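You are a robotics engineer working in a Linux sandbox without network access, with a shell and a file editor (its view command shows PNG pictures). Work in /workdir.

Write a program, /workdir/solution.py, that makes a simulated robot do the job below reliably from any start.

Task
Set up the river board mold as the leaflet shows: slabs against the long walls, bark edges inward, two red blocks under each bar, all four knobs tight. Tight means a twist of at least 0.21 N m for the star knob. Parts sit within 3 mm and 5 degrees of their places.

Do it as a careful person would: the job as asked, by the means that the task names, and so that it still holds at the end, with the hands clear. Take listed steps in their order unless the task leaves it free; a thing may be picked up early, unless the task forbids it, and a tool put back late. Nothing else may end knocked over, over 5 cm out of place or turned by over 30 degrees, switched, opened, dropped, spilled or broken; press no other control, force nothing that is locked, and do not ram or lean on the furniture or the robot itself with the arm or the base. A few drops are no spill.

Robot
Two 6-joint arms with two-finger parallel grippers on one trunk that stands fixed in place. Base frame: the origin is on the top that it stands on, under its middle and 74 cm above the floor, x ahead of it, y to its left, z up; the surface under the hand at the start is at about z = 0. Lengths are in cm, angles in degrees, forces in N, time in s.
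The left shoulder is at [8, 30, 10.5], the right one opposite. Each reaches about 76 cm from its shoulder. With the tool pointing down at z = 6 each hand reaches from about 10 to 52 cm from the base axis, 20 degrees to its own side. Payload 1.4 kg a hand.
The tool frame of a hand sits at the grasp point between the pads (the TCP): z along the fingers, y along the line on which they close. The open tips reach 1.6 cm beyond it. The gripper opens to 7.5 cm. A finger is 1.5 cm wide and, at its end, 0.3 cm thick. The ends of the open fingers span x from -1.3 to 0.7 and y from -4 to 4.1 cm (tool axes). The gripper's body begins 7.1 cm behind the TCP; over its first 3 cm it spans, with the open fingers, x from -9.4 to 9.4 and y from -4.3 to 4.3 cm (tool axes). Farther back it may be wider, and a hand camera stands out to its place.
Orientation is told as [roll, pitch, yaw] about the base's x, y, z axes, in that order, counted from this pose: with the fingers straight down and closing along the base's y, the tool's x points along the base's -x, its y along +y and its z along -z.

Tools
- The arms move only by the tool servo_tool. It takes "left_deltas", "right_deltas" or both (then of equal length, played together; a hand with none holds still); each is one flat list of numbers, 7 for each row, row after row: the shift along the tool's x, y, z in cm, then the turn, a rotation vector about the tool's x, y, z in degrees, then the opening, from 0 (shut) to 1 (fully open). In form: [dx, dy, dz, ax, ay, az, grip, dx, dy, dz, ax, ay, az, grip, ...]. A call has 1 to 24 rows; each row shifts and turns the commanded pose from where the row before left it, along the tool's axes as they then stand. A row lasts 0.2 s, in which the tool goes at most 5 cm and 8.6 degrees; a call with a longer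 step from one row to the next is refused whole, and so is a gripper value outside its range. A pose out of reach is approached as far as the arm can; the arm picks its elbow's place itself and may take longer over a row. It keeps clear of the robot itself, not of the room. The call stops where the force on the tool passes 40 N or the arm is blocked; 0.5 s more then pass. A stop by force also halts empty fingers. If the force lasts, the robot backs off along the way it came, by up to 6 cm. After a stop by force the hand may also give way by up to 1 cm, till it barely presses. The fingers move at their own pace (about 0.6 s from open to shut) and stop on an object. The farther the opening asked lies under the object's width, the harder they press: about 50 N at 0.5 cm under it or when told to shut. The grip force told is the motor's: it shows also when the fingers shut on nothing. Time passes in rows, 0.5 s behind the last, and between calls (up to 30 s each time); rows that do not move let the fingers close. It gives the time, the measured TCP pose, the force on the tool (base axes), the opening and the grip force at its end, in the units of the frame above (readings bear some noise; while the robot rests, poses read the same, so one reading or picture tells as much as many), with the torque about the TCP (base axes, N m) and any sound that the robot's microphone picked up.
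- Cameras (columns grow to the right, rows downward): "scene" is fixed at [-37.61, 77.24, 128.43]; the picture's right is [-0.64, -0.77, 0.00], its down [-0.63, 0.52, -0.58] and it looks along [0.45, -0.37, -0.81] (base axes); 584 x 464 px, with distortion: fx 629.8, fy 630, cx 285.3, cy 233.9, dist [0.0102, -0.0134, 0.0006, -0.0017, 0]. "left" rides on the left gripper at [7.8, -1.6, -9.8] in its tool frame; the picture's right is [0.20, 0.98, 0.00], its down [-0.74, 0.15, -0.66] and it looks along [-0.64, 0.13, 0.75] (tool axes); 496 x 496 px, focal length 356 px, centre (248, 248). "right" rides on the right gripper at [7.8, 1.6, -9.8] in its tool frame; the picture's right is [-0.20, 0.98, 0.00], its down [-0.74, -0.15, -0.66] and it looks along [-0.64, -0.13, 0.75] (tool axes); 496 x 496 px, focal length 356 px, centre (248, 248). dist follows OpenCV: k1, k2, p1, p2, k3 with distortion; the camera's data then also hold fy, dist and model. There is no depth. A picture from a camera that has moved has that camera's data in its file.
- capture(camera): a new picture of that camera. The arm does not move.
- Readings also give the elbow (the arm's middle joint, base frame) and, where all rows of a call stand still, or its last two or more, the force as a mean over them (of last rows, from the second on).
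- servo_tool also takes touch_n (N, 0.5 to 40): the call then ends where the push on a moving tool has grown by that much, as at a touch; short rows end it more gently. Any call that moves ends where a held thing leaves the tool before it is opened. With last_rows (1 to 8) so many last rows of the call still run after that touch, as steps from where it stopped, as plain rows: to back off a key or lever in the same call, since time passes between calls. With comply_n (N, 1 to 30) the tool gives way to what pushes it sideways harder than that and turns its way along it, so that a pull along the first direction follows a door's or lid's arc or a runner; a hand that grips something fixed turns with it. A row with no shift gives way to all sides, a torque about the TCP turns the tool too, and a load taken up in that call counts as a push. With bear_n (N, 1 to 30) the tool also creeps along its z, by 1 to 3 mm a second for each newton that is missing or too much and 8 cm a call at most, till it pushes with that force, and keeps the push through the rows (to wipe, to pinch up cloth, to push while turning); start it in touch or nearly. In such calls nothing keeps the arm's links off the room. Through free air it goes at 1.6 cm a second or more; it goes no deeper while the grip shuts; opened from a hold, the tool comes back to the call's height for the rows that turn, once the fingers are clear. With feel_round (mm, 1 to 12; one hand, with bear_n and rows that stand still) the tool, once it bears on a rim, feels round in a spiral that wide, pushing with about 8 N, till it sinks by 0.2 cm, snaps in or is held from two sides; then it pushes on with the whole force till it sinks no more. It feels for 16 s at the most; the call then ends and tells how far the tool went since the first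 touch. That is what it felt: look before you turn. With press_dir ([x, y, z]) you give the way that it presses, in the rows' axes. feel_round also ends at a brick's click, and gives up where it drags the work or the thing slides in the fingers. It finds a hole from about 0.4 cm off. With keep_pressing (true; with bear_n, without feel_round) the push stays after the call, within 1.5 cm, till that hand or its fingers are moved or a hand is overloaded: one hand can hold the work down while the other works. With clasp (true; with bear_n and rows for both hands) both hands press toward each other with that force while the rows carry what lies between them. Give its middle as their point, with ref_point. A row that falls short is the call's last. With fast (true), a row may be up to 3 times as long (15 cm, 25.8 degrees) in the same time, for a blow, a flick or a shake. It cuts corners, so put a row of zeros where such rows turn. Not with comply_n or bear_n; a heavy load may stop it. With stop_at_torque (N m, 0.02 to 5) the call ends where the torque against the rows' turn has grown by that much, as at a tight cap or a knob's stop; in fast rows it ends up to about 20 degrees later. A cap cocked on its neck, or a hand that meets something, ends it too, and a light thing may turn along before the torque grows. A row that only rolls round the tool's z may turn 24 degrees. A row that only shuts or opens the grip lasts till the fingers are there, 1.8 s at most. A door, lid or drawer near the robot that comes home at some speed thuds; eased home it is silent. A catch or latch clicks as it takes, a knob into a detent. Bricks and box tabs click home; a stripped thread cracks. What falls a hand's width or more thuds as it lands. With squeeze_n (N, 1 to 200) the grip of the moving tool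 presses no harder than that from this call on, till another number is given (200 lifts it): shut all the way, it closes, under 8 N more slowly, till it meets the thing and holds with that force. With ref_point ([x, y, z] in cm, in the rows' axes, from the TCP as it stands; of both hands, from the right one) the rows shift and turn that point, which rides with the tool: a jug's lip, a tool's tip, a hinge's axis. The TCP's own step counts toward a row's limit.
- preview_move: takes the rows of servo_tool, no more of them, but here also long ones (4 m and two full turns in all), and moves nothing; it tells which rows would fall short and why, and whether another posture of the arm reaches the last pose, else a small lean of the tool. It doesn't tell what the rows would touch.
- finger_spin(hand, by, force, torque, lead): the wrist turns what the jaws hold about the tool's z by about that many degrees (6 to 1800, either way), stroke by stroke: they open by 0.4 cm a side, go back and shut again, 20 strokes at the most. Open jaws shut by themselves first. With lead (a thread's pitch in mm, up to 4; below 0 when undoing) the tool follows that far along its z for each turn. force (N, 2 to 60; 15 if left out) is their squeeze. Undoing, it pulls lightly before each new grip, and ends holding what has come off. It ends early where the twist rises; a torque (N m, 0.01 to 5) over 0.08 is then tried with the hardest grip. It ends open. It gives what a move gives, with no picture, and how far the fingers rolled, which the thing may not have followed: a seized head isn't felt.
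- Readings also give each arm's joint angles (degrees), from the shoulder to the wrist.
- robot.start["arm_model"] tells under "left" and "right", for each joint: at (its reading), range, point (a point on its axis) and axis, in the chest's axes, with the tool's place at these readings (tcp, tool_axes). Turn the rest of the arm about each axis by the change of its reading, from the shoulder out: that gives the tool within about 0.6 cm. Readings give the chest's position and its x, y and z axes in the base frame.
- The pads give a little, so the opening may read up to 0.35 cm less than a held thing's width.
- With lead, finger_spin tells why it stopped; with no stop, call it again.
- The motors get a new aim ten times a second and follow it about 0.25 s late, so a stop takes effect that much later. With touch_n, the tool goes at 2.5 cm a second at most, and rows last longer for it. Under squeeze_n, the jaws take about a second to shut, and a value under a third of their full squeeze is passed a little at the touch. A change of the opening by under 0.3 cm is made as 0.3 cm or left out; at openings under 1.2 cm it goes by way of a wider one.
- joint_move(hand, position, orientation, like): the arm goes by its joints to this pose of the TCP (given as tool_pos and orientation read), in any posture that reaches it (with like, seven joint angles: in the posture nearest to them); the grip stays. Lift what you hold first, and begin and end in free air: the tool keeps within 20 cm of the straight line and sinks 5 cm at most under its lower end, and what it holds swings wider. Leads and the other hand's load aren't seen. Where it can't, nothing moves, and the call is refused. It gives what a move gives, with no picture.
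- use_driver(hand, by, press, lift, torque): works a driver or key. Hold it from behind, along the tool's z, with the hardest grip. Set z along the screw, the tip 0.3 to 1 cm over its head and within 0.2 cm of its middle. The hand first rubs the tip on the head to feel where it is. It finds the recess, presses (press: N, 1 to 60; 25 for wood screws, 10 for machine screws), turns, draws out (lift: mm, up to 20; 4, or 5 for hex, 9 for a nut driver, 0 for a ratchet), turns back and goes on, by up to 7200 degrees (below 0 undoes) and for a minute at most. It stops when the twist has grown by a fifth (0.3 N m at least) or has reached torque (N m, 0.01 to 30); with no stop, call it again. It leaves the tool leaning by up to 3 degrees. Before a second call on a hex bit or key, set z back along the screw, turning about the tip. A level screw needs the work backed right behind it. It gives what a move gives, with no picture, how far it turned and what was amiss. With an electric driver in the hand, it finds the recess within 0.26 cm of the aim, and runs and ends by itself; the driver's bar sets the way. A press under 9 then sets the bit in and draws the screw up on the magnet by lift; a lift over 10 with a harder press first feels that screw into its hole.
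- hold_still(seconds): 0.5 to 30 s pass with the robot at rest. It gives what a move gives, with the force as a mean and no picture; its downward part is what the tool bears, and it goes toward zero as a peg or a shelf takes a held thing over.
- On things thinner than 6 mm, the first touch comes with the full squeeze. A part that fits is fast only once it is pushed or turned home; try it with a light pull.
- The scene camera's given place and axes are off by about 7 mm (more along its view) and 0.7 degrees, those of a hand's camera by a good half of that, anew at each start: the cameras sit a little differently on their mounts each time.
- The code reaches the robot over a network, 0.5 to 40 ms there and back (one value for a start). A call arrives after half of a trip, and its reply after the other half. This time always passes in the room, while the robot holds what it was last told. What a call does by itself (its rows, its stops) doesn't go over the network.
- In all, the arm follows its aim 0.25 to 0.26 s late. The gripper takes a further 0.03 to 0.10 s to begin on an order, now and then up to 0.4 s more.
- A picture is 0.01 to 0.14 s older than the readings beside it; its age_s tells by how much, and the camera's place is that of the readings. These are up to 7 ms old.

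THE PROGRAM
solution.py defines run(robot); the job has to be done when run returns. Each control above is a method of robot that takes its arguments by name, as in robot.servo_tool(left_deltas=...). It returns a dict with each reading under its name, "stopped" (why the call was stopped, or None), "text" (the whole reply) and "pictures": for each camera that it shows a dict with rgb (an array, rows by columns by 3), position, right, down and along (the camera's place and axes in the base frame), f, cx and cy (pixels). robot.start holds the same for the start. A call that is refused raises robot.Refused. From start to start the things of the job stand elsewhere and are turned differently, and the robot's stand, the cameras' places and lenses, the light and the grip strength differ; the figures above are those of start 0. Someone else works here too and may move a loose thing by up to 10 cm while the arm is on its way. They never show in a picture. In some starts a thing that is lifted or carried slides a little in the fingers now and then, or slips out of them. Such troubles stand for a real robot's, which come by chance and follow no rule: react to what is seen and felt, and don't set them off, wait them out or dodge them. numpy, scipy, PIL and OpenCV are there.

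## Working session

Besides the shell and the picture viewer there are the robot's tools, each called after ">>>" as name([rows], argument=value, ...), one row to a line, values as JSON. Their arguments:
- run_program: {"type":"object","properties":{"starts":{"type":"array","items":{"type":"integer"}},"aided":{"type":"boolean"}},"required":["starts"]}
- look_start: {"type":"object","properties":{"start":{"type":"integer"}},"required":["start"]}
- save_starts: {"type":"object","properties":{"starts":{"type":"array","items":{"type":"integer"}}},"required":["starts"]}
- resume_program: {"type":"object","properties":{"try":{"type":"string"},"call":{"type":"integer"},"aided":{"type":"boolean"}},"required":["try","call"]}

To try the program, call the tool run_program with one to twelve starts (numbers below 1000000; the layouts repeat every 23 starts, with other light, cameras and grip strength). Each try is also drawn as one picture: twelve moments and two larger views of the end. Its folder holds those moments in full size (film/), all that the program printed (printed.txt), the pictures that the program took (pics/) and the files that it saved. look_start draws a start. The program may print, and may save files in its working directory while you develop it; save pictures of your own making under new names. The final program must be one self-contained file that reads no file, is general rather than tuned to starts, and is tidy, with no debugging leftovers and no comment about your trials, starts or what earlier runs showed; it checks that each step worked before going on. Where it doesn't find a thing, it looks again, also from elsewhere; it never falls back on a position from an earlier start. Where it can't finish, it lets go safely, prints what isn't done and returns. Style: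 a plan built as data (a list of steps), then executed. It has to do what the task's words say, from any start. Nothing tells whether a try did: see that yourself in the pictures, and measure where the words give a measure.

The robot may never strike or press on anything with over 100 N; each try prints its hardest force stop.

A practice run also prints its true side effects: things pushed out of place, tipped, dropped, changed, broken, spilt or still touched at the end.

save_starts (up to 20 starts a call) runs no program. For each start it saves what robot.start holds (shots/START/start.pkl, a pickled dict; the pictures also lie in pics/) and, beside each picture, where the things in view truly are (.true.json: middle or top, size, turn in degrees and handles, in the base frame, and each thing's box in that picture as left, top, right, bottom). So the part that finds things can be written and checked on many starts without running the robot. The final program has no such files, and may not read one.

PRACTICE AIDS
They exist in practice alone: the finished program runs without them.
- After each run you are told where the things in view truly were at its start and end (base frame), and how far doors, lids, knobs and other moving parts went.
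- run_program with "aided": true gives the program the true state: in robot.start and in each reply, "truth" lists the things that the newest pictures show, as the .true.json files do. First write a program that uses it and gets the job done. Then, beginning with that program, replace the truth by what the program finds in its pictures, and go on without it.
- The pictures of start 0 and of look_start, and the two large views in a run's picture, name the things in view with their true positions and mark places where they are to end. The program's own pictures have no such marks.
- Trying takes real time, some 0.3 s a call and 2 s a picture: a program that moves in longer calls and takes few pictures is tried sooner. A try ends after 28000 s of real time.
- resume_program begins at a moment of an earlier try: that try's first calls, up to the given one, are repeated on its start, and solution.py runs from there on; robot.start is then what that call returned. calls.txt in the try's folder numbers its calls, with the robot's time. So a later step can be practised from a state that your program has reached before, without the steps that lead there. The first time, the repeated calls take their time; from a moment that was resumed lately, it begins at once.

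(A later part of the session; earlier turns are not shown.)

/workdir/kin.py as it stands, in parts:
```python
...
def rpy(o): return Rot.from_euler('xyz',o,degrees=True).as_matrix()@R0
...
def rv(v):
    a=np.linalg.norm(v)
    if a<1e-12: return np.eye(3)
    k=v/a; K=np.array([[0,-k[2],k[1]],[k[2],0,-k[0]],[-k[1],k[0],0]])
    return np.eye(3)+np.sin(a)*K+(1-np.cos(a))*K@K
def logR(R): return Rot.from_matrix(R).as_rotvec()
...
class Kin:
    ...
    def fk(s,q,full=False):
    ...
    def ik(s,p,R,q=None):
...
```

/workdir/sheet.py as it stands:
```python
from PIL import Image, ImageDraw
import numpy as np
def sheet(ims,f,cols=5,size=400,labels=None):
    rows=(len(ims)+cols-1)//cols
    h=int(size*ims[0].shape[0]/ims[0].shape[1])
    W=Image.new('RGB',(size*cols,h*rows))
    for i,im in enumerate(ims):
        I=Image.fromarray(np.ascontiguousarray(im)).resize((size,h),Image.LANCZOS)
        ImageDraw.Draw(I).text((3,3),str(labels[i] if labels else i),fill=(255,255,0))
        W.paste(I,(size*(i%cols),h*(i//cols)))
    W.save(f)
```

View /workdir/view/a.png

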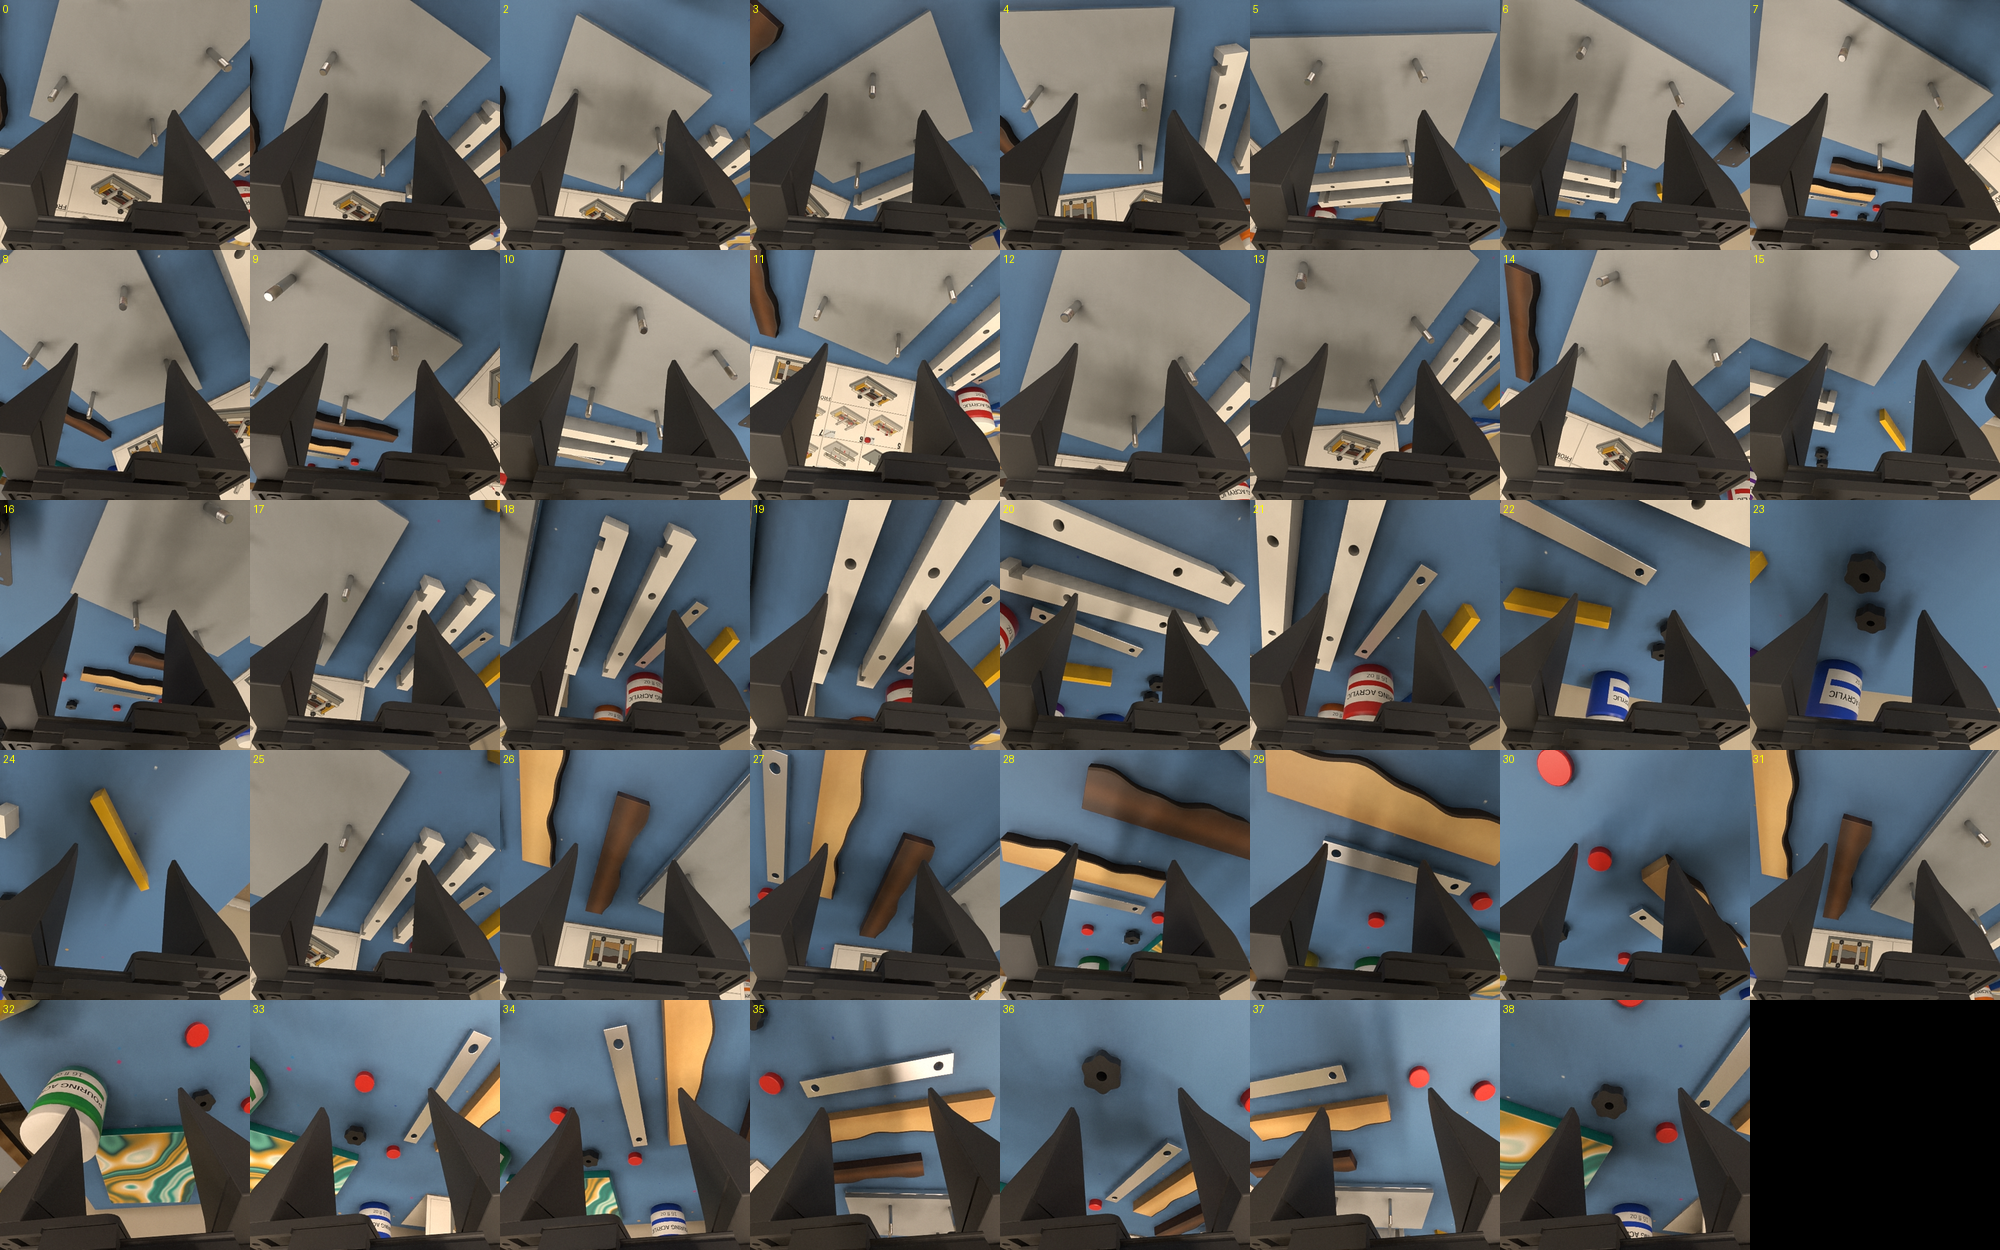

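```bash
cd /workdir; python3 -c "
import pickle
from sheet import sheet
L=pickle.load(open('runs/008_start0/log.pkl','rb'))['log']
sheet([L[i]['pic']['rgb'] for i in (5,9,18,20)],'view/a.png',cols=2,size=992,labels=(5,9,18,20))
"
```

```text
(no output)
```

View /workdir/view/a.png

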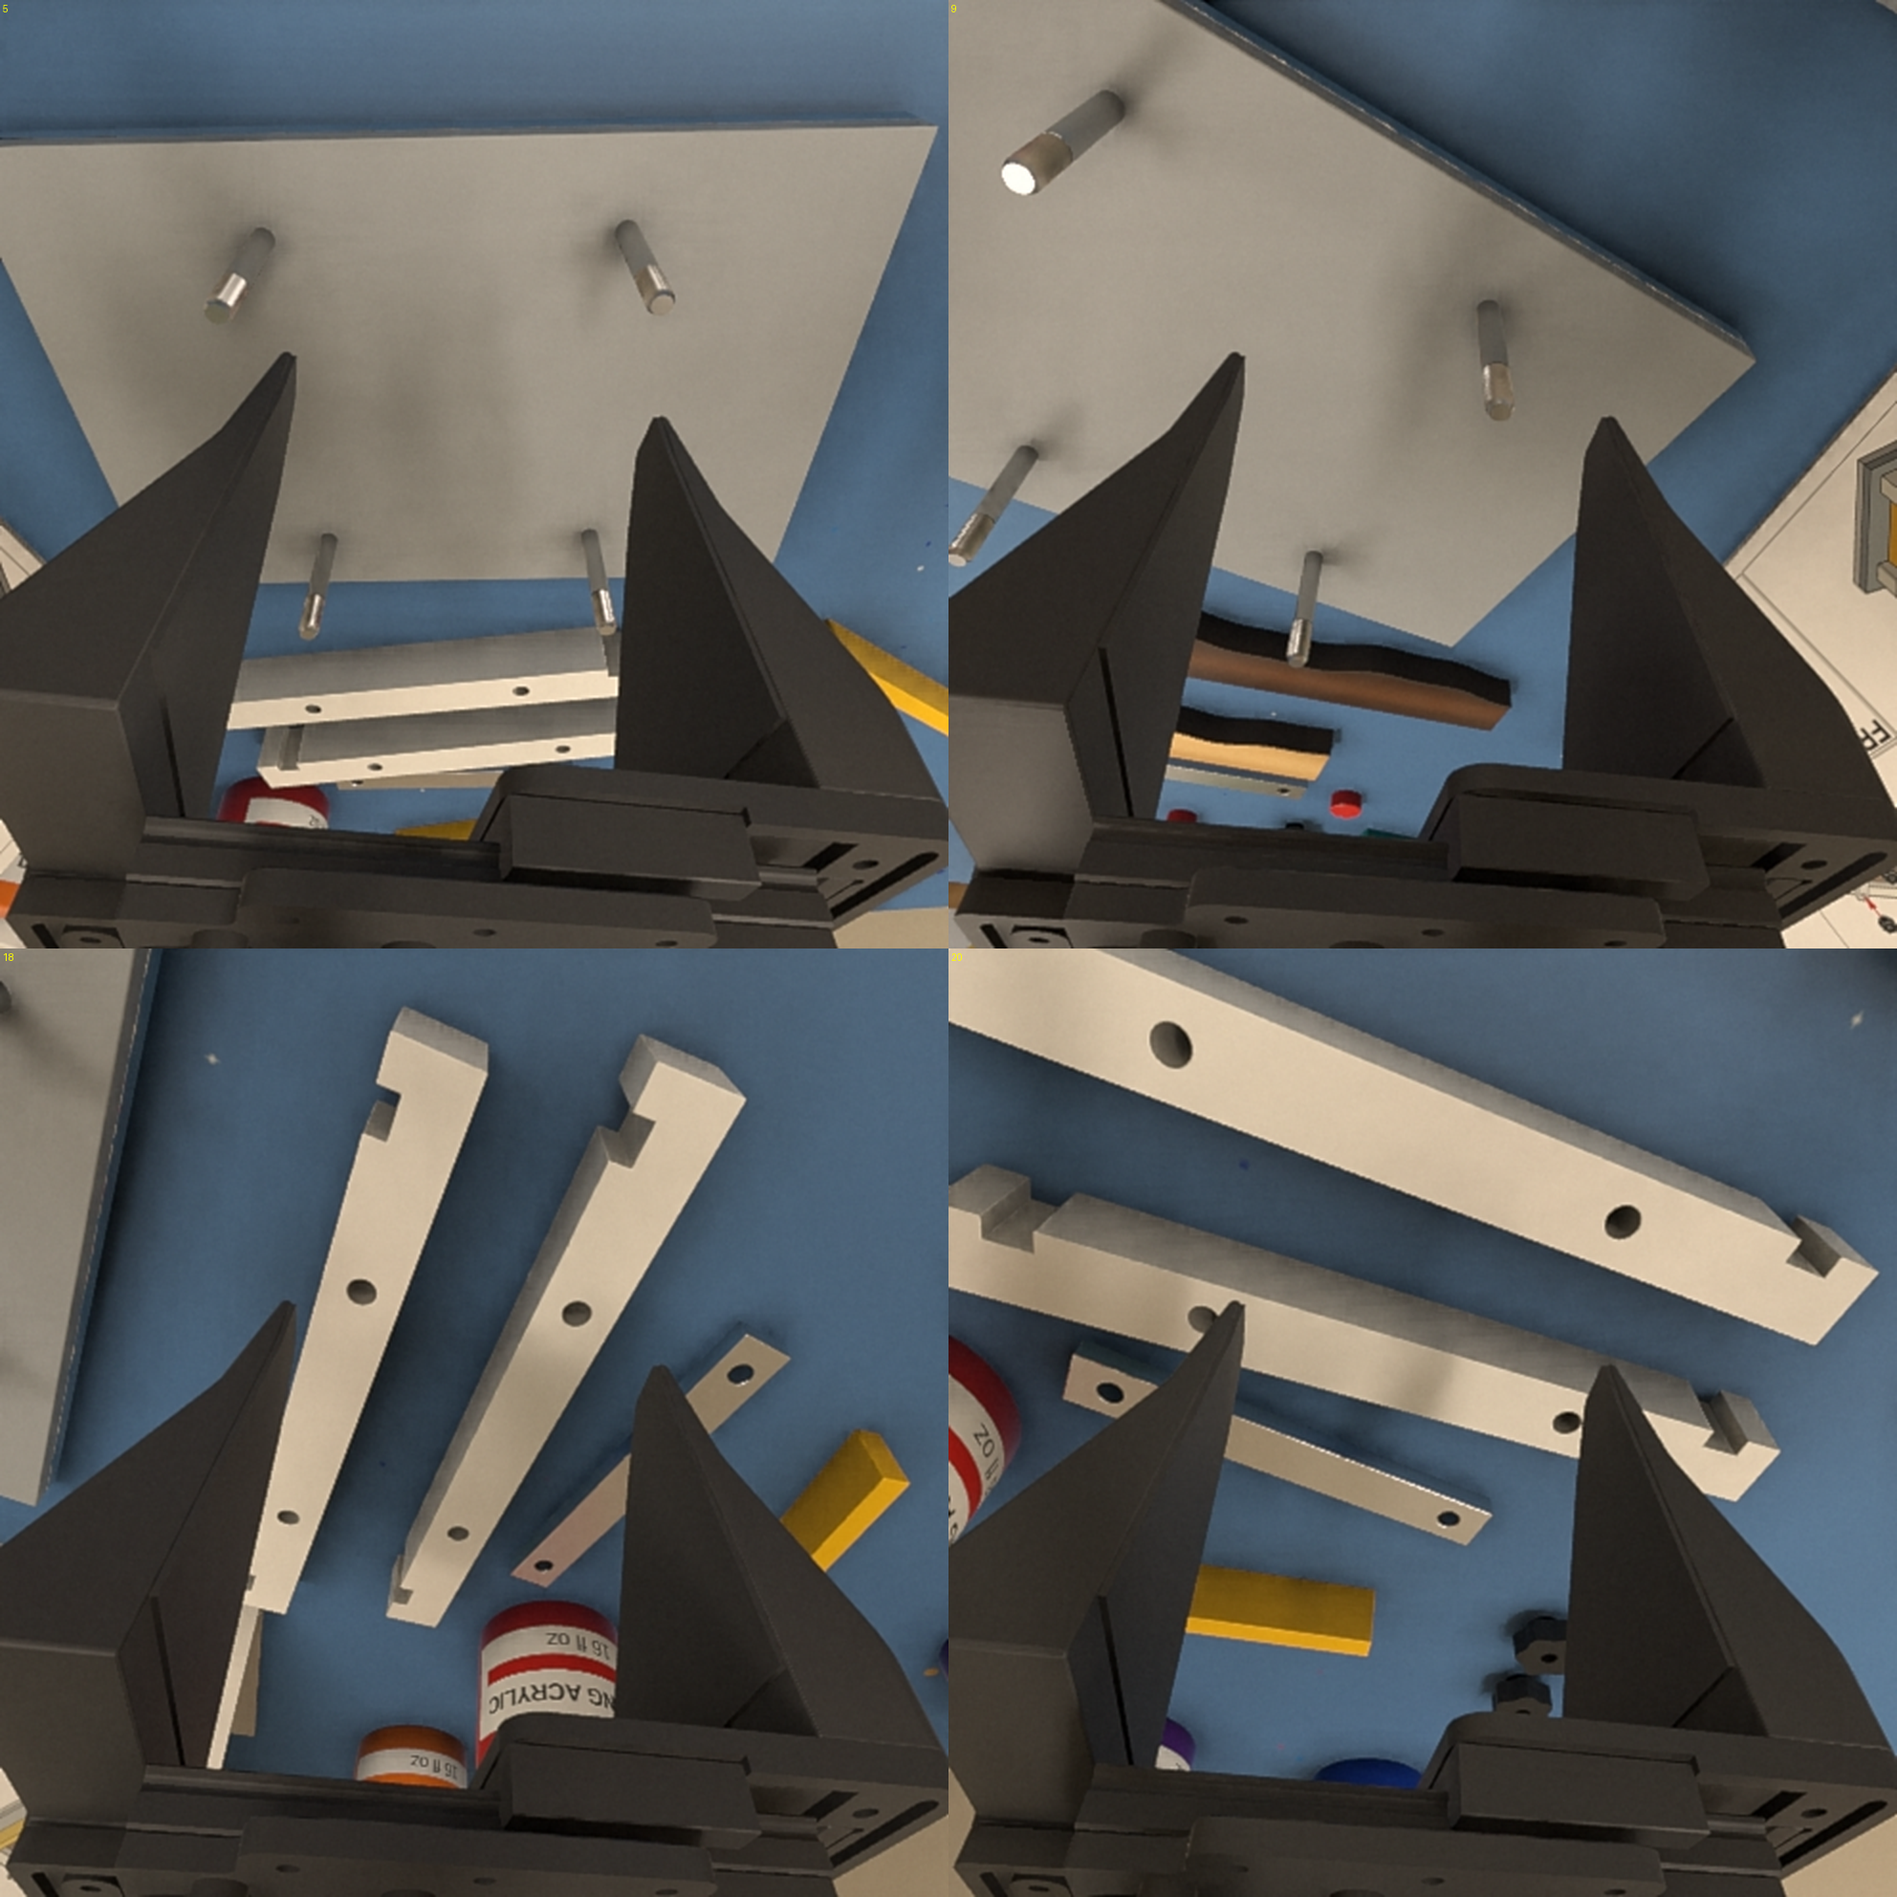

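```bash
cd /workdir; cat > m1.py <<'EOF'
import pickle,numpy as np
from kin import *
from scipy.optimize import least_squares
L=pickle.load(open('runs/008_start0/log.pkl','rb'))['log']
s=1932/992
def cam(i,d):
    p=L[i]['pic'];R=np.array([p['right'],p['down'],p['along']]).T
    t=np.array(L[i]['r']['left_tool_pos']); D=rv(d[3:])
    return D@R, D@(p['position']-t)+t+d[:3], p['f']
def proj(c,X):
    Y=(np.array(X)-c[1])@c[0]; return Y[:,:2]/Y[:,2:]*c[2]+248
def W(x,y,a,P): return np.array(P)@rv(np.array([0,0,np.radians(a)])).T+[x,y,0]
o5=np.array([(955,128),(265,247),(639,238),(335,551),(600,547),(221,317),(674,309),(315,645),(618,639)])/s
o9=(np.array([(1788,369),(1479,658),(1127,108),(1517,318),(1047,463),(1338,569),(1037,182),(1528,418),(976,570),(1322,673)])-[966,0])/s
def res(v):
    sx,sy,h=v[:3]
    P5=[(-15,-10,h)]+[(a*sx,b*sy,z) for z in(h,7.6) for a,b in((1,-1),(-1,-1),(1,1),(-1,1))]
    P9=[(15,10,h),(15,-10,h)]+[(a*sx,b*sy,z) for z in(h,7.6) for a,b in((-1,1),(1,1),(-1,-1),(1,-1))]
    return np.r_[(proj(cam(5,v[3:9]),W(34.3,31.3,-9,P5))-o5).ravel(),(proj(cam(9,v[9:15]),W(34.3,31.3,-9,P9))-o9).ravel()]
r=least_squares(res,np.r_[6,7,1.8,np.zeros(12)]);v=r.x
print(v[:3],np.abs(r.fun).max());print(v[3:6],np.degrees(v[6:9]));print(v[9:12],np.degrees(v[12:15]))
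# wall, picture 18
o=(np.array([(399,1049),(497,1093),(384,1101),(408,1114),(397,1162),(370,1155),(368,1316),(293,1545),(291,1643),(411,1025),(497,1064),
 (669,1081),(760,1119),(645,1132),(668,1142),(643,1189),(618,1181),(587,1338),(466,1561),(443,1657),(394,1647),(653,1053),(731,1087)])-[0,966])/s
def res(v):
    a,b,d,hx,hy=v[:5]
    P=[(-13.5,-1.3,3),(-13.5,1.3,3),(-b,-1.3,3),(-b,-1.3+d,3),(-a,-1.3+d,3),(-a,-1.3,3),(-hx,hy,3),(hx,hy,3),(13.5,1.3,3)]
    Q=[(-13.5,-1.3,0),(-13.5,1.3,0)]
    X=np.r_[W(*v[11:14],P+Q),W(38.4,56.7,0,P+[(13.5,-1.3,3)]+Q)]
    return (proj(cam(18,v[5:11]),X)-o).ravel()
r=least_squares(res,np.r_[11,12.4,.9,6,0,np.zeros(6),40.1,49.8,-1]);v=r.x
print(v[:5],v[11:],np.abs(r.fun).max());print(v[5:8],np.degrees(v[8:11]))
EOF
python3 m1.py
```

```text
[6.04512617 7.05930764 2.3900266 ] 0.9250013382522013
[ 0.36703976 -0.19906248  0.75931934] [-1.18648124  0.36412225  7.97592307]
[-0.94753077  0.97510321  0.54845729] [-1.89843979 -0.31650403  8.08867756]
[10.84700568 12.20824394  0.69570508  5.98934907 -0.03044439] [40.08586517 49.72467702 -1.83253682] 1.2227847208441176
[-0.10006111 -0.39774613  0.324505  ] [-2.01580018 -0.9010885   7.63823297]
```

```bash
cd /workdir; cat > collect.py <<'EOF'
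import pickle
def run(robot):
    log=[]
    def show(tag,r,h='left'):
        print(tag,r['time_s'],r[h+'_tool_pos'],r[h+'_orientation'],r[h+'_ft_force'],r.get(h+'_mean force'),r[h+'_grip_width'],r['stopped'])
    r=robot.joint_move(hand='left',position=[30,31,14],orientation=[0,0,0]); show('jm',r)
    r=robot.joint_move(hand='right',position=[30,-12,14],orientation=[0,-15,30]); show('jm',r,'right')
    for g in (1,.75,.5,.3,0):
        r=robot.servo_tool(left_deltas=[0,0,0,0,0,0,g]*4,right_deltas=[0,0,0,0,0,0,g]*4); show('g',r)
        for h in ('left','right'):
            c=robot.capture(camera=h)
            log.append(dict(hand=h,r={k:v for k,v in r.items() if k not in('text','truth')},pic=c['pictures'][h]))
    pickle.dump(dict(log=log),open('log.pkl','wb'))
    for ax in range(6):
        for s in (1,1,1,1,-1,-1,-1,-1):
            d=[0]*7; d[ax]=s*(0.1 if ax<3 else 0.4)
            r=robot.servo_tool(left_deltas=d); show(f'a{ax}{s:+d}',r)
    for d in ([2,0,0],[-2,0,0],[0,2,0],[0,-2,0],[0,0,2],[0,0,-2]):
        r=robot.servo_tool(left_deltas=d+[0,0,0,0]); show(str(d),r)
        r=robot.servo_tool(left_deltas=[0]*7); show('  still',r)
    r=robot.servo_tool(left_deltas=[0,0,2,0,0,0,0]*4); show('down',r)
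    for t in (2,4,8):
        r=robot.servo_tool(left_deltas=[0,0,.3,0,0,0,0]*12,touch_n=t); show('touch',r)
        r=robot.servo_tool(left_deltas=[0]*21); show('  still',r)
        r=robot.servo_tool(left_deltas=[0,0,-1.5,0,0,0,0]); show('  up',r)
    print(r['text'][:900])
EOF
cat kin.py collect.py > solution.py
```

```text
(no output)
```

>>> run_program(starts=[0])

```text
start 0: the program ran to its end; ended at 70 s after 87 calls; force stops 0; side effects: none; picture: runs/009_start0/film.png
truly, at the start (base frame, cm): mold base middle [34.3, 31.3, 3.8], turned -9.0 degrees; long white wall middle [40.1, 49.8, 1.5], turned -1.0 degrees; yellow end wall middle [12.4, 55.2, 1.5], turned -136.0 degrees; clamp bar middle [40.6, 63.4, 0.5], turned -98.0 degrees; long white wall middle [38.4, 56.7, 1.5], turned 0.0 degrees; yellow end wall middle [41.0, 72.5, 1.5], turned -83.0 degrees; clamp bar middle [37.0, -4.3, 0.5], turned 91.0 degrees; dark walnut slab middle [42.8, 12.7, 0.9], turned -178.0 degrees; pale maple slab middle [34.6, 2.2, 0.9], turned -179.0 degrees; red block middle [11.8, 1.2, 0.6], turned -50.0 degrees; red block middle [19.7, -2.1, 0.6], turned 27.0 degrees; red block middle [37.9, -14.1, 0.6], turned -108.0 degrees; red block middle [49.2, -5.6, 0.6], turned -107.0 degrees; star knob middle [24.9, 76.4, 1.0], turned 14.0 degrees; star knob middle [25.9, 71.1, 1.0], turned 168.0 degrees; star knob middle [24.4, -15.7, 1.0], turned -61.0 degrees
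truly, at the end (base frame, cm): mold base middle [34.3, 31.3, 3.8], turned -9.0 degrees; long white wall middle [40.1, 49.8, 1.5], turned -1.0 degrees; yellow end wall middle [12.4, 55.2, 1.5], turned -136.0 degrees; clamp bar middle [40.6, 63.4, 0.5], turned -98.0 degrees; long white wall middle [38.4, 56.7, 1.5], turned 0.0 degrees; yellow end wall middle [41.0, 72.5, 1.5], turned -83.0 degrees; clamp bar middle [37.0, -4.3, 0.5], turned 91.0 degrees; dark walnut slab middle [42.8, 12.7, 0.9], turned -178.0 degrees; pale maple slab middle [34.6, 2.2, 0.9], turned -179.0 degrees; red block middle [11.8, 1.2, 0.6], turned -50.0 degrees; red block middle [19.7, -2.1, 0.6], turned 27.0 degrees; red block middle [37.9, -14.1, 0.6], turned -108.0 degrees; red block middle [49.2, -5.6, 0.6], turned -107.0 degrees; star knob middle [24.9, 76.4, 1.0], turned 14.0 degrees; star knob middle [25.9, 71.1, 1.0], turned 168.0 degrees; star knob middle [24.4, -15.7, 1.0], turned -61.0 degrees
99] [-0.1, 0.2, -0.1] [0.0, 1.2, -0.5] [-0.2, 0.41, -0.32] 0.0 None
[0, 0, 2] 52.8 [29.88, 31.18, 12.23] [-0.1, 0.1, -0.1] [1.8, 0.9, 1.2] None 0.0 None
  still 53.5 [29.87, 31.17, 12.23] [-0.1, 0.1, -0.1] [0.3, -0.1, 1.1] [1.11, 0.4, 0.93] 0.0 None
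[0, 0, -2] 54.2 [29.63, 31.17, 13.63] [-0.1, 0.7, -0.1] [-0.6, -0.3, -1.5] None 0.0 None
  still 55.0 [29.65, 31.17, 13.63] [-0.1, 0.6, -0.1] [-1.3, 1.3, -0.5] [-0.75, -0.03, -1.3] 0.0 None
down 56.3 [30.13, 31.09, 6.51] [0.0, -0.5, -0.1] [0.8, 0.6, 1.2] None 0.0 None
touch 59.0 [30.12, 31.1, 3.77] [0.0, -0.4, -0.1] [0.6, 0.6, 1.4] None 0.0 stopped in row 11 (left hand): the force on the tool changed by as much as was asked; the commanded pose now lies on the row's line, as far along as the tool got
  still 60.2 [30.12, 31.08, 3.77] [0.0, -0.4, -0.1] [1.7, 0.3, 0.8] [1.55, 0.99, 1.08] 0.0 None
  up 60.9 [29.75, 31.04, 4.9] [-0.1, 0.9, -0.1] [-2.2, 0.3, -1.2] None 0.0 None
touch 63.2 [30.11, 31.05, 3.76] [0.0, -0.5, -0.1] [0.5, 0.5, 1.6] None 0.0 stopped in row 9 (left hand): the force on the tool changed by as much as was asked; the commanded pose now lies on the row's line, as far along as the tool got
  still 64.4 [29.99, 31.05, 3.77] [0.0, -0.2, -0.1] [-1.9, 0.3, -0.3] [-0.1, 0.14, 0.25] 0.0 None
  up 65.2 [29.63, 31.03, 4.71] [-0.1, 0.9, -0.1] [-0.1, 0.6, -2.3] None 0.0 None
touch 67.7 [30.11, 31.08, 3.77] [0.0, -0.6, 0.0] [1.6, 0.7, 0.9] None 0.0 stopped in row 10 (left hand): the force on the tool changed by as much as was asked; the commanded pose now lies on the row's line, as far along as the tool got
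  still 68.8 [30.09, 31.07, 3.76] [0.0, -0.5, 0.0] [-2.3, 0.4, -0.2] [-1.29, 0.3, 0.15] 0.0 None
  up 69.6 [29.72, 31.06, 4.71] [-0.1, 1.0, 0.0] [-0.6, -0.3, -1.0] None 0.0 None
time_s: 69.6
left_tool_pos: [29.72, 31.06, 4.71]
left_orientation: [-0.1, 1.0, 0.0]
left_ft_force: [-0.6, -0.3, -1.0]
left_ft_torque: [0.0, -0.07, 0.0]
left_grip_width: 0.0
left_grasp_force: 38.3
left_joint angles: [-2.1, 5.8, 0.0, 116.7, 58.5, 90.0, -2.2]
left_elbow: [10.72, 30.21, 36.8]
right_tool_pos: [30.01, -12.06, 13.86]
right_orientation: [0.2, -14.6, 30.0]
right_ft_force: [0.0, 0.4, 0.3]
right_ft_torque: [0.02, 0.01, -0.01]
right_grip_width: 0.0
right_grasp_force: 38.8
right_joint angles: [36.7, 2.2, 0.0, 98.5, 64.8, 91.5, 6.5]
right_elbow: [8.4, -28.2, 36.89]
left joints allow a turn about the tool's z of: [120.0, -130.0]
chest position: [-0.01, 0.01, 10.48]
chest axes: [[1.0, 0.0, 0.0], [0.0, 1.0, 0.0], [0.0, 0.0, 1.0]]
```

```bash
cd /workdir; head -88 runs/009_start0/printed.txt | sed 's/ None//g; s/, /,/g' | cut -c1-120
```

```text
jm 1.0 [30.19,30.78,14.08] [-0.3,0.4,0.1] [0.1,-0.1,2.1] 7.5
jm 2.2 [30.24,-11.95,13.93] [0.5,-14.7,29.9] [2.0,1.8,1.3] 7.5
g 3.5 [30.09,30.8,14.05] [-0.3,0.5,0.1] [2.4,-0.6,2.3] [2.29,-0.43,1.08] 7.5
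g 5.2 [30.08,30.8,14.05] [-0.3,0.5,0.1] [2.5,-0.3,0.7] [1.72,-0.14,1.07] 5.6
g 6.8 [30.07,30.81,14.04] [-0.3,0.5,0.1] [2.6,-0.7,1.6] [1.88,-0.41,0.93] 3.8
g 8.4 [30.06,30.81,14.04] [-0.3,0.6,0.1] [1.8,-0.4,1.7] [1.67,-0.31,1.03] 2.3
g 10.1 [30.06,30.81,14.04] [-0.3,0.6,0.1] [2.0,0.1,1.5] [1.79,-0.11,1.04] 0.0
a0+1 10.9 [29.92,30.8,13.98] [-0.3,0.7,0.1] [2.4,-0.2,1.4] 0.0
a0+1 11.6 [29.91,30.8,13.98] [-0.3,0.7,0.1] [2.4,-0.8,0.5] 0.0
a0+1 12.4 [29.82,30.81,14.0] [-0.3,0.6,0.1] [3.1,0.4,1.5] 0.0
a0+1 13.1 [29.68,30.82,13.97] [-0.3,0.7,0.1] [0.8,0.1,-0.7] 0.0
a0-1 13.9 [29.69,30.83,13.96] [-0.3,0.7,0.1] [1.6,-2.1,0.4] 0.0
a0-1 14.6 [29.68,30.87,13.95] [-0.3,0.7,0.2] [0.7,-1.3,0.2] 0.0
a0-1 15.4 [29.69,30.87,13.95] [-0.3,0.7,0.2] [-0.4,0.3,-0.6] 0.0
a0-1 16.1 [29.7,30.87,13.95] [-0.3,0.7,0.2] [-1.3,-0.2,-1.4] 0.0
a1+1 16.9 [29.7,30.87,13.96] [-0.3,0.7,0.2] [-1.4,-0.2,-0.9] 0.0
a1+1 17.6 [29.72,31.01,13.97] [-0.3,0.7,0.2] [-1.9,-0.6,-0.4] 0.0
a1+1 18.3 [29.76,31.09,13.99] [-0.3,0.6,0.2] [-2.6,-1.4,-1.4] 0.0
a1+1 19.1 [29.75,31.14,13.99] [-0.3,0.6,0.3] [-1.3,-0.8,-1.3] 0.0
a1-1 19.8 [29.77,31.12,13.99] [-0.3,0.6,0.2] [-0.5,0.3,-0.4] 0.0
a1-1 20.6 [29.78,31.11,13.99] [-0.3,0.6,0.2] [-0.8,0.2,-0.9] 0.0
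a1-1 21.3 [29.79,31.05,13.99] [-0.3,0.5,0.1] [-1.5,-0.1,-1.2] 0.0
a1-1 22.1 [29.77,30.98,13.99] [-0.3,0.5,0.0] [-1.8,0.1,-0.6] 0.0
a2+1 22.8 [29.82,30.99,13.98] [-0.3,0.4,0.0] [-0.1,1.1,0.3] 0.0
a2+1 23.6 [29.9,30.94,13.98] [-0.3,0.3,0.0] [0.7,0.7,0.0] 0.0
a2+1 24.3 [30.05,30.97,13.92] [-0.2,-0.1,0.0] [0.4,0.1,0.7] 0.0
a2+1 25.0 [30.05,30.96,13.88] [-0.2,-0.1,0.0] [0.5,0.4,1.1] 0.0
a2-1 25.8 [30.06,30.89,13.9] [-0.3,-0.1,0.0] [0.4,-0.2,1.2] 0.0
a2-1 26.5 [30.05,30.91,13.9] [-0.2,-0.1,0.0] [0.9,0.0,0.9] 0.0
a2-1 27.3 [30.03,30.89,13.91] [-0.3,0.0,0.0] [-1.5,0.7,-0.3] 0.0
a2-1 28.0 [30.01,30.91,13.92] [-0.3,0.0,0.0] [-0.4,-1.0,-0.2] 0.0
a3+1 28.8 [30.02,30.91,13.92] [-0.3,0.0,0.0] [-0.9,0.4,-0.5] 0.0
a3+1 29.5 [30.02,30.94,13.92] [-0.7,-0.1,0.0] [0.1,-0.9,-0.1] 0.0
a3+1 30.2 [30.0,30.98,13.91] [-0.7,-0.1,0.1] [-0.4,-0.5,0.6] 0.0
a3+1 31.0 [30.0,31.02,13.9] [-1.0,-0.1,0.2] [0.2,-1.3,-0.6] 0.0
a3-1 31.7 [30.0,31.03,13.9] [-1.0,-0.1,0.2] [-0.3,-0.4,-0.7] 0.0
a3-1 32.5 [30.01,31.01,13.9] [-1.0,-0.1,0.2] [0.1,0.0,-0.8] 0.0
a3-1 33.2 [30.01,31.02,13.9] [-0.5,0.0,0.1] [-0.7,-0.4,0.2] 0.0
a3-1 34.0 [30.01,31.01,13.9] [-0.6,0.0,0.1] [-0.6,0.4,-0.6] 0.0
a4+1 34.7 [29.94,31.03,13.94] [-0.6,0.2,0.1] [-1.3,0.1,-0.6] 0.0
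a4+1 35.5 [29.87,31.08,13.95] [-0.3,0.7,0.1] [-2.4,-0.1,-1.5] 0.0
a4+1 36.2 [29.83,31.03,13.98] [-0.3,0.8,0.1] [-1.5,-0.2,-2.0] 0.0
a4+1 36.9 [29.88,31.05,13.91] [-0.1,1.3,0.0] [-1.2,0.7,-2.3] 0.0
a4-1 37.7 [29.88,31.04,13.9] [-0.2,1.3,0.0] [-2.0,-0.3,-1.4] 0.0
a4-1 38.4 [29.91,31.05,13.91] [-0.1,1.2,0.0] [-0.4,-0.4,-0.5] 0.0
a4-1 39.2 [29.94,31.03,13.9] [-0.1,1.1,0.0] [1.0,1.1,0.5] 0.0
a4-1 39.9 [29.96,31.03,13.9] [-0.1,1.1,0.0] [2.0,0.3,0.7] 0.0
a5+1 40.7 [30.06,31.11,13.95] [-0.1,0.6,-0.1] [0.1,-0.6,-0.5] 0.0
a5+1 41.4 [30.06,31.04,13.92] [-0.1,0.4,-0.2] [2.0,-0.1,1.5] 0.0
a5+1 42.1 [30.03,31.03,13.98] [-0.1,0.2,-0.6] [1.9,0.2,0.4] 0.0
a5+1 42.9 [30.02,31.07,13.97] [-0.1,0.3,-1.1] [1.4,0.5,0.1] 0.0
a5-1 43.6 [30.01,31.07,13.97] [-0.1,0.3,-1.0] [0.7,-0.1,1.2] 0.0
a5-1 44.4 [30.02,31.05,13.97] [-0.1,0.3,-1.0] [0.7,1.3,1.5] 0.0
a5-1 45.1 [30.02,31.1,13.96] [-0.1,0.3,-0.8] [-0.1,-0.5,-0.2] 0.0
a5-1 45.9 [30.02,31.11,13.96] [-0.1,0.3,0.0] [0.3,-1.4,0.0] 0.0
[2,0,0] 46.8 [28.29,30.99,14.01] [-0.1,0.3,0.0] [3.4,0.2,1.6] 0.0
  still 47.6 [28.28,30.99,14.02] [-0.1,0.3,0.0] [1.9,0.9,0.9] [2.14,0.16,0.97] 0.0
[-2,0,0] 48.3 [29.66,31.0,13.93] [-0.1,0.3,-0.1] [-2.9,0.1,-1.2] 0.0
  still 49.0 [29.67,31.03,13.94] [-0.1,0.3,-0.1] [-2.7,0.1,-1.4] [-2.18,0.31,-1.24] 0.0
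[0,2,0] 49.8 [29.64,32.89,13.96] [0.0,0.3,0.0] [-2.4,-0.9,-1.7] 0.0
  still 50.5 [29.64,32.9,13.97] [0.0,0.3,0.1] [-1.3,-1.9,-1.4] [-1.78,-0.63,-1.02] 0.0
[0,-2,0] 51.3 [29.84,31.22,13.99] [0.0,0.2,-0.1] [-0.6,0.5,0.1] 0.0
  still 52.0 [29.84,31.21,13.99] [-0.1,0.2,-0.1] [0.0,1.2,-0.5] [-0.2,0.41,-0.32] 0.0
[0,0,2] 52.8 [29.88,31.18,12.23] [-0.1,0.1,-0.1] [1.8,0.9,1.2] 0.0
  still 53.5 [29.87,31.17,12.23] [-0.1,0.1,-0.1] [0.3,-0.1,1.1] [1.11,0.4,0.93] 0.0
[0,0,-2] 54.2 [29.63,31.17,13.63] [-0.1,0.7,-0.1] [-0.6,-0.3,-1.5] 0.0
  still 55.0 [29.65,31.17,13.63] [-0.1,0.6,-0.1] [-1.3,1.3,-0.5] [-0.75,-0.03,-1.3] 0.0
down 56.3 [30.13,31.09,6.51] [0.0,-0.5,-0.1] [0.8,0.6,1.2] 0.0
touch 59.0 [30.12,31.1,3.77] [0.0,-0.4,-0.1] [0.6,0.6,1.4] 0.0 stopped in row 11 (left hand): the force on the tool chan
  still 60.2 [30.12,31.08,3.77] [0.0,-0.4,-0.1] [1.7,0.3,0.8] [1.55,0.99,1.08] 0.0
  up 60.9 [29.75,31.04,4.9] [-0.1,0.9,-0.1] [-2.2,0.3,-1.2] 0.0
touch 63.2 [30.11,31.05,3.76] [0.0,-0.5,-0.1] [0.5,0.5,1.6] 0.0 stopped in row 9 (left hand): the force on the tool chan
  still 64.4 [29.99,31.05,3.77] [0.0,-0.2,-0.1] [-1.9,0.3,-0.3] [-0.1,0.14,0.25] 0.0
  up 65.2 [29.63,31.03,4.71] [-0.1,0.9,-0.1] [-0.1,0.6,-2.3] 0.0
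touch 67.7 [30.11,31.08,3.77] [0.0,-0.6,0.0] [1.6,0.7,0.9] 0.0 stopped in row 10 (left hand): the force on the tool chan
  still 68.8 [30.09,31.07,3.76] [0.0,-0.5,0.0] [-2.3,0.4,-0.2] [-1.29,0.3,0.15] 0.0
  up 69.6 [29.72,31.06,4.71] [-0.1,1.0,0.0] [-0.6,-0.3,-1.0] 0.0
time_s: 69.6
left_tool_pos: [29.72,31.06,4.71]
left_orientation: [-0.1,1.0,0.0]
left_ft_force: [-0.6,-0.3,-1.0]
left_ft_torque: [0.0,-0.07,0.0]
left_grip_width: 0.0
left_grasp_force: 38.3
left_joint angles: [-2.1,5.8,0.0,116.7,58.5,90.0,-2.2]
left_elbow: [10.72,30.21,36.8]
right_tool_pos: [30.01,-12.06,13.86]
right_orientation: [0.2,-14.6,30.0]
```

```bash
cd /workdir; python3 -c "
import pickle,numpy as np
from sheet import sheet
L=pickle.load(open('runs/009_start0/log.pkl','rb'))['log']
g=lambda im:(255*(im/255.)**0.6).astype('uint8')
sheet([g(L[i]['pic']['rgb']) for i in (0,4,8,1,5,9)],'view/a.png',cols=3,size=620)
"
```

```text
(no output)
```

View /workdir/view/a.png

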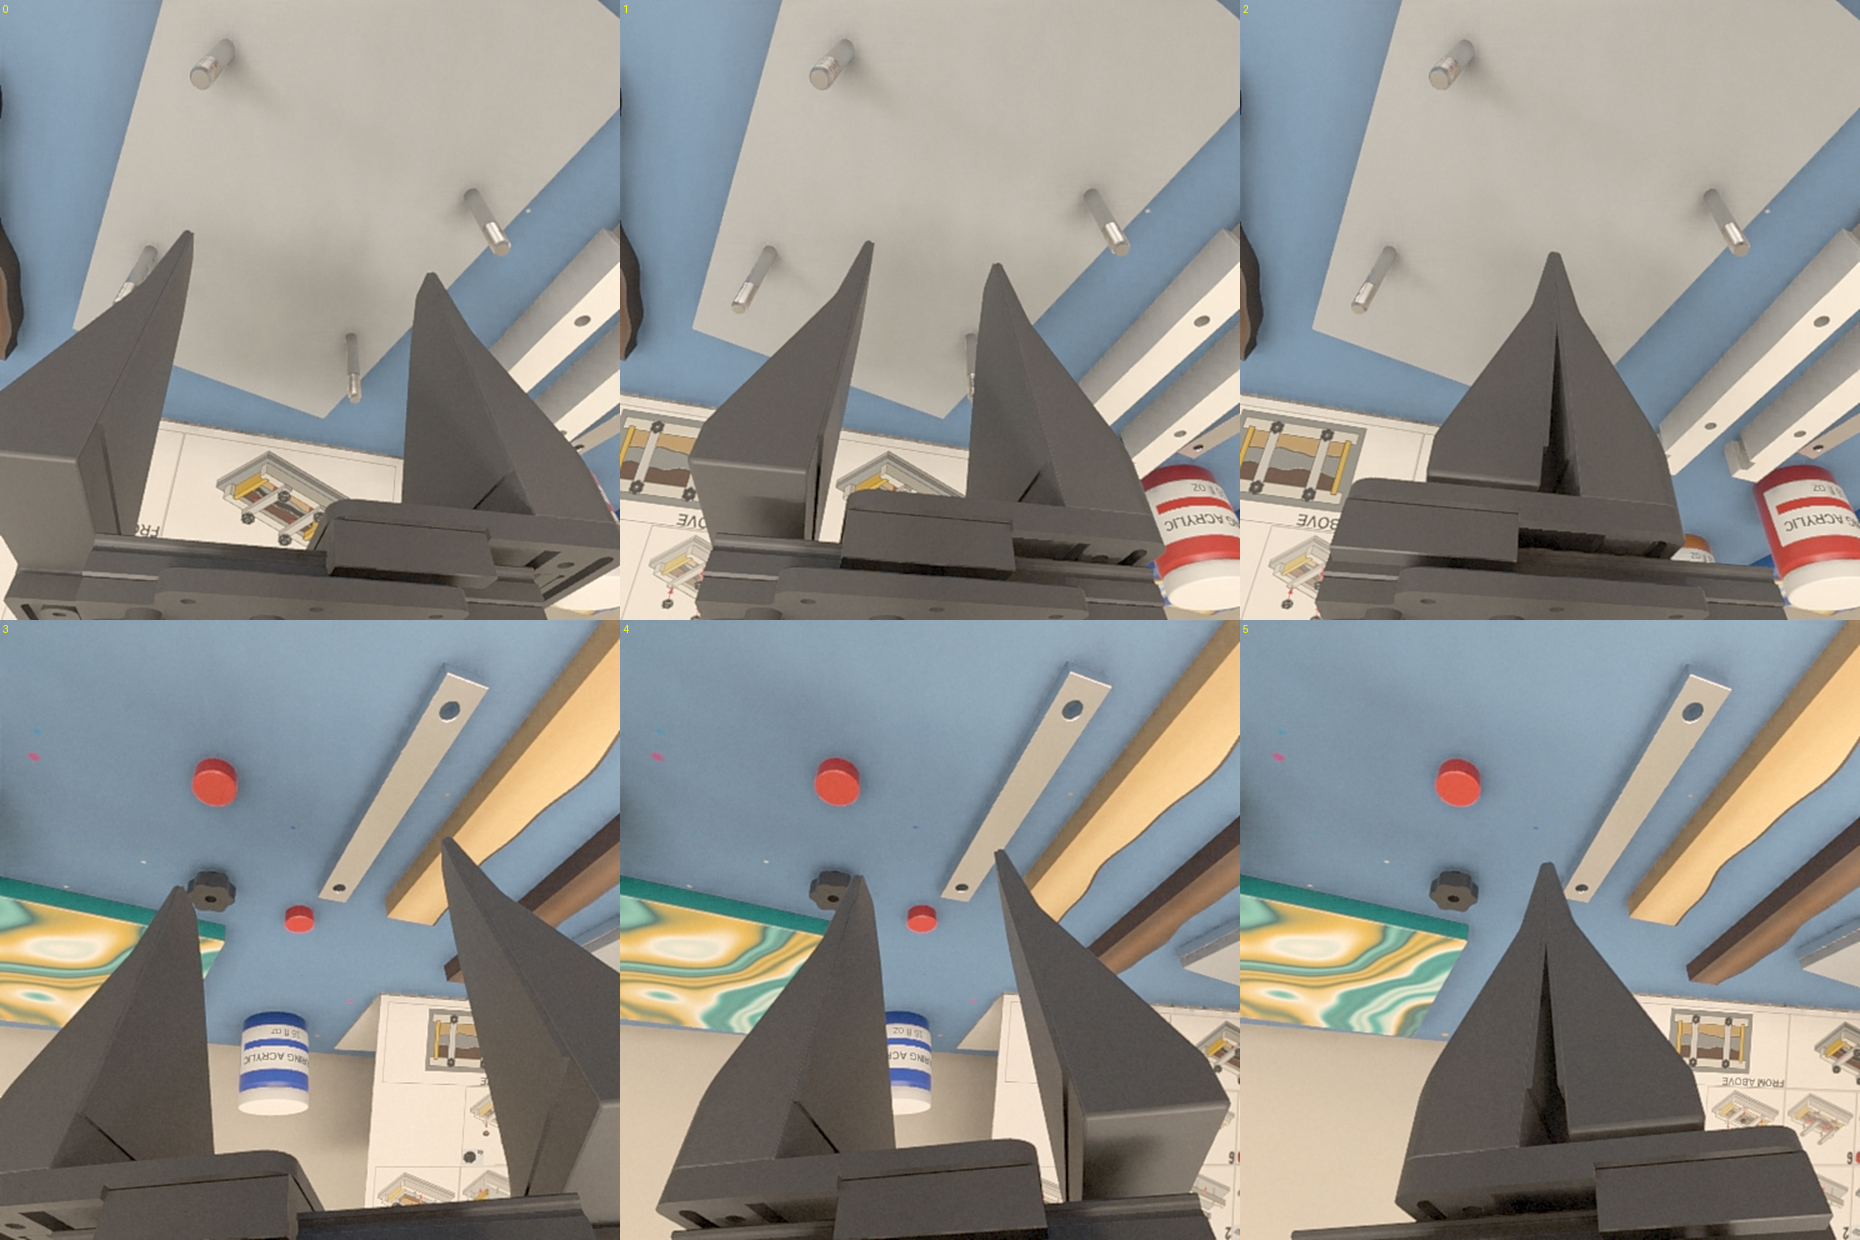

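```bash
cd /workdir; cat > m2.py <<'EOF'
import pickle,numpy as np
from kin import *
L=pickle.load(open('runs/009_start0/log.pkl','rb'))['log']
for l in L[:2]:
    h=l['hand'];p=l['pic'];R=rpy(l['r'][h+'_orientation']);t=np.array(l['r'][h+'_tool_pos'])
    print(h,(p['position']-t)@R,np.array([p['right'],p['down'],p['along']])@R)
l=L[0];p=l['pic'];R=rpy(l['r']['left_orientation']);t=np.array(l['r']['left_tool_pos'])
C=(p['position']-t)@R;A=np.array([p['right'],p['down'],p['along']])@R
def tri(side,obs):
    M=0;b=0
    for w,u,v in obs:
        d=np.array([(u/1.25-248)/356.5,(v/1.25-248)/356.5,1])@A;d/=np.linalg.norm(d)
        m=np.eye(3)-np.outer(d,d);M=M+m;b=b+m@(C-[0,side*w/2,0])
    return np.linalg.solve(M,b).round(2)
print('A tip',tri(-1,[(7.5,189,231),(3.75,249,241),(0,311,253)]))
print('A knee',tri(-1,[(7.5,148,281),(3.75,216,294),(0,291,313)]))
print('A base fi',tri(-1,[(7.5,77,459),(3.75,185,470),(0,301,485)]))
print('A base fo',tri(-1,[(3.75,71,458),(0,189,472)]))
print('B tip',tri(1,[(7.5,431,272),(3.75,376,263),(0,316,253)]))
print('B back knee',tri(1,[(7.5,417,298),(3.75,364,290)]))
print('B back base',tri(1,[(7.5,404,503),(3.75,349,497)]))
print('B outer knee',tri(1,[(7.5,473,328),(3.75,411,318),(0,337,309)]))
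print('B outer base',tri(1,[(7.5,587,457),(3.75,498,444),(0,414,432)]))
print('B carriage',tri(1,[(7.5,330,502),(3.75,230,491),(0,112,479)]))
EOF
python3 m2.py
```

```text
left [ 7.80846054 -1.59777426 -9.78400028] [[ 2.04053394e-01  9.78971929e-01  1.55020779e-04]
 [-7.37875988e-01  1.53863601e-01 -6.57178726e-01]
 [-6.43535758e-01  1.33936846e-01  7.53721931e-01]]
right [ 7.81589727  1.5594971  -9.68763742] [[-0.2016208   0.97953937 -0.00100176]
 [-0.7385283  -0.15269357 -0.65670093]
 [-0.64338746 -0.13156292  0.75416754]]
A tip [ 0.2  -0.    1.86]
A knee [ 0.16 -0.53 -0.85]
A base fi [ 0.53 -0.28 -5.9 ]
A base fo [ 0.65 -2.16 -5.96]
B tip [0.33 0.16 1.71]
B back knee [-0.94  0.2   1.94]
B back base [-5.7   0.63 -2.89]
B outer knee [ 0.66  0.64 -1.13]
B outer base [ 0.87  1.88 -4.83]
B carriage [ 0.25 -3.37 -6.04]
```

```bash
cd /workdir; cat > collect.py <<'EOF'
import pickle
def run(robot):
    log=[]
    K=Kin(robot.start,'left')
    r=robot.joint_move(hand='right',position=[27,-17,16],orientation=[0,-50,70])
    for ori in ([0,0,-30],[0,0,-115],[0,0,60]):
        r=robot.joint_move(hand='left',position=[32,12,9],orientation=ori)
        c=robot.capture(camera='right')
        log.append(dict(hand='right',r={k:v for k,v in r.items() if k not in('text','truth')},pic=c['pictures']['right']))
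    pickle.dump(dict(log=log),open('log.pkl','wb'))
    r=robot.joint_move(hand='left',position=[32,30,12],orientation=[0,0,0])
    cmd=[np.array([32,30,12.]),rpy([0,0,0])]
    def go(poses):
        rows=[]
        for p,R in poses:
            rows+=list((p-cmd[0])@cmd[1])+list(np.degrees(logR(cmd[1].T@R)))+[1]
            cmd[:]=p,R
        return robot.servo_tool(left_deltas=[float(v) for v in rows])
    rng=np.random.default_rng(0)
    out={}
    for mode in ('plain','d1','d2','d3'):
        E=[]
        for k in range(8):
            p=np.array([32,30,12.])+rng.uniform(-1.5,1.5,3);R=rpy(rng.uniform(-2,2,3))
            q,_=K.ik(p,R)
            amp=np.radians([.6,.9,.9,1.2,1.2,1.5])
            seq={'plain':[0,0],'d1':[0,1,-.9,.8,-.7,.6,-.5,.4,-.3,.2,-.1,0],'d2':np.repeat([1,-.85,.7,-.58,.46,-.36,.27,-.19,.12,0],2),'d3':np.repeat([1,-.7,.5,-.35,.2,0],2)}[mode]
            p0,R0_=K.fk(q)
            r=go([(p,R)]+[(lambda a:(a[0]-p0+p,a[1]@R0_.T@R))(K.fk(q+amp*s)) for s in seq])
            pm=np.array(r['left_tool_pos']);Rm=rpy(r['left_orientation'])
            qm,_=K.ik(pm,Rm,q)
            E.append(np.r_[pm-p,np.degrees(logR(Rm@R.T)),np.degrees(qm-q)])
        E=np.array(E);np.set_printoptions(precision=2,suppress=True,linewidth=200)
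        print(mode,'mean',E.mean(0));print(mode,' std',E.std(0));print(mode,' max',np.abs(E).max(0))
EOF
cat kin.py collect.py > solution.py
```

```text
(no output)
```

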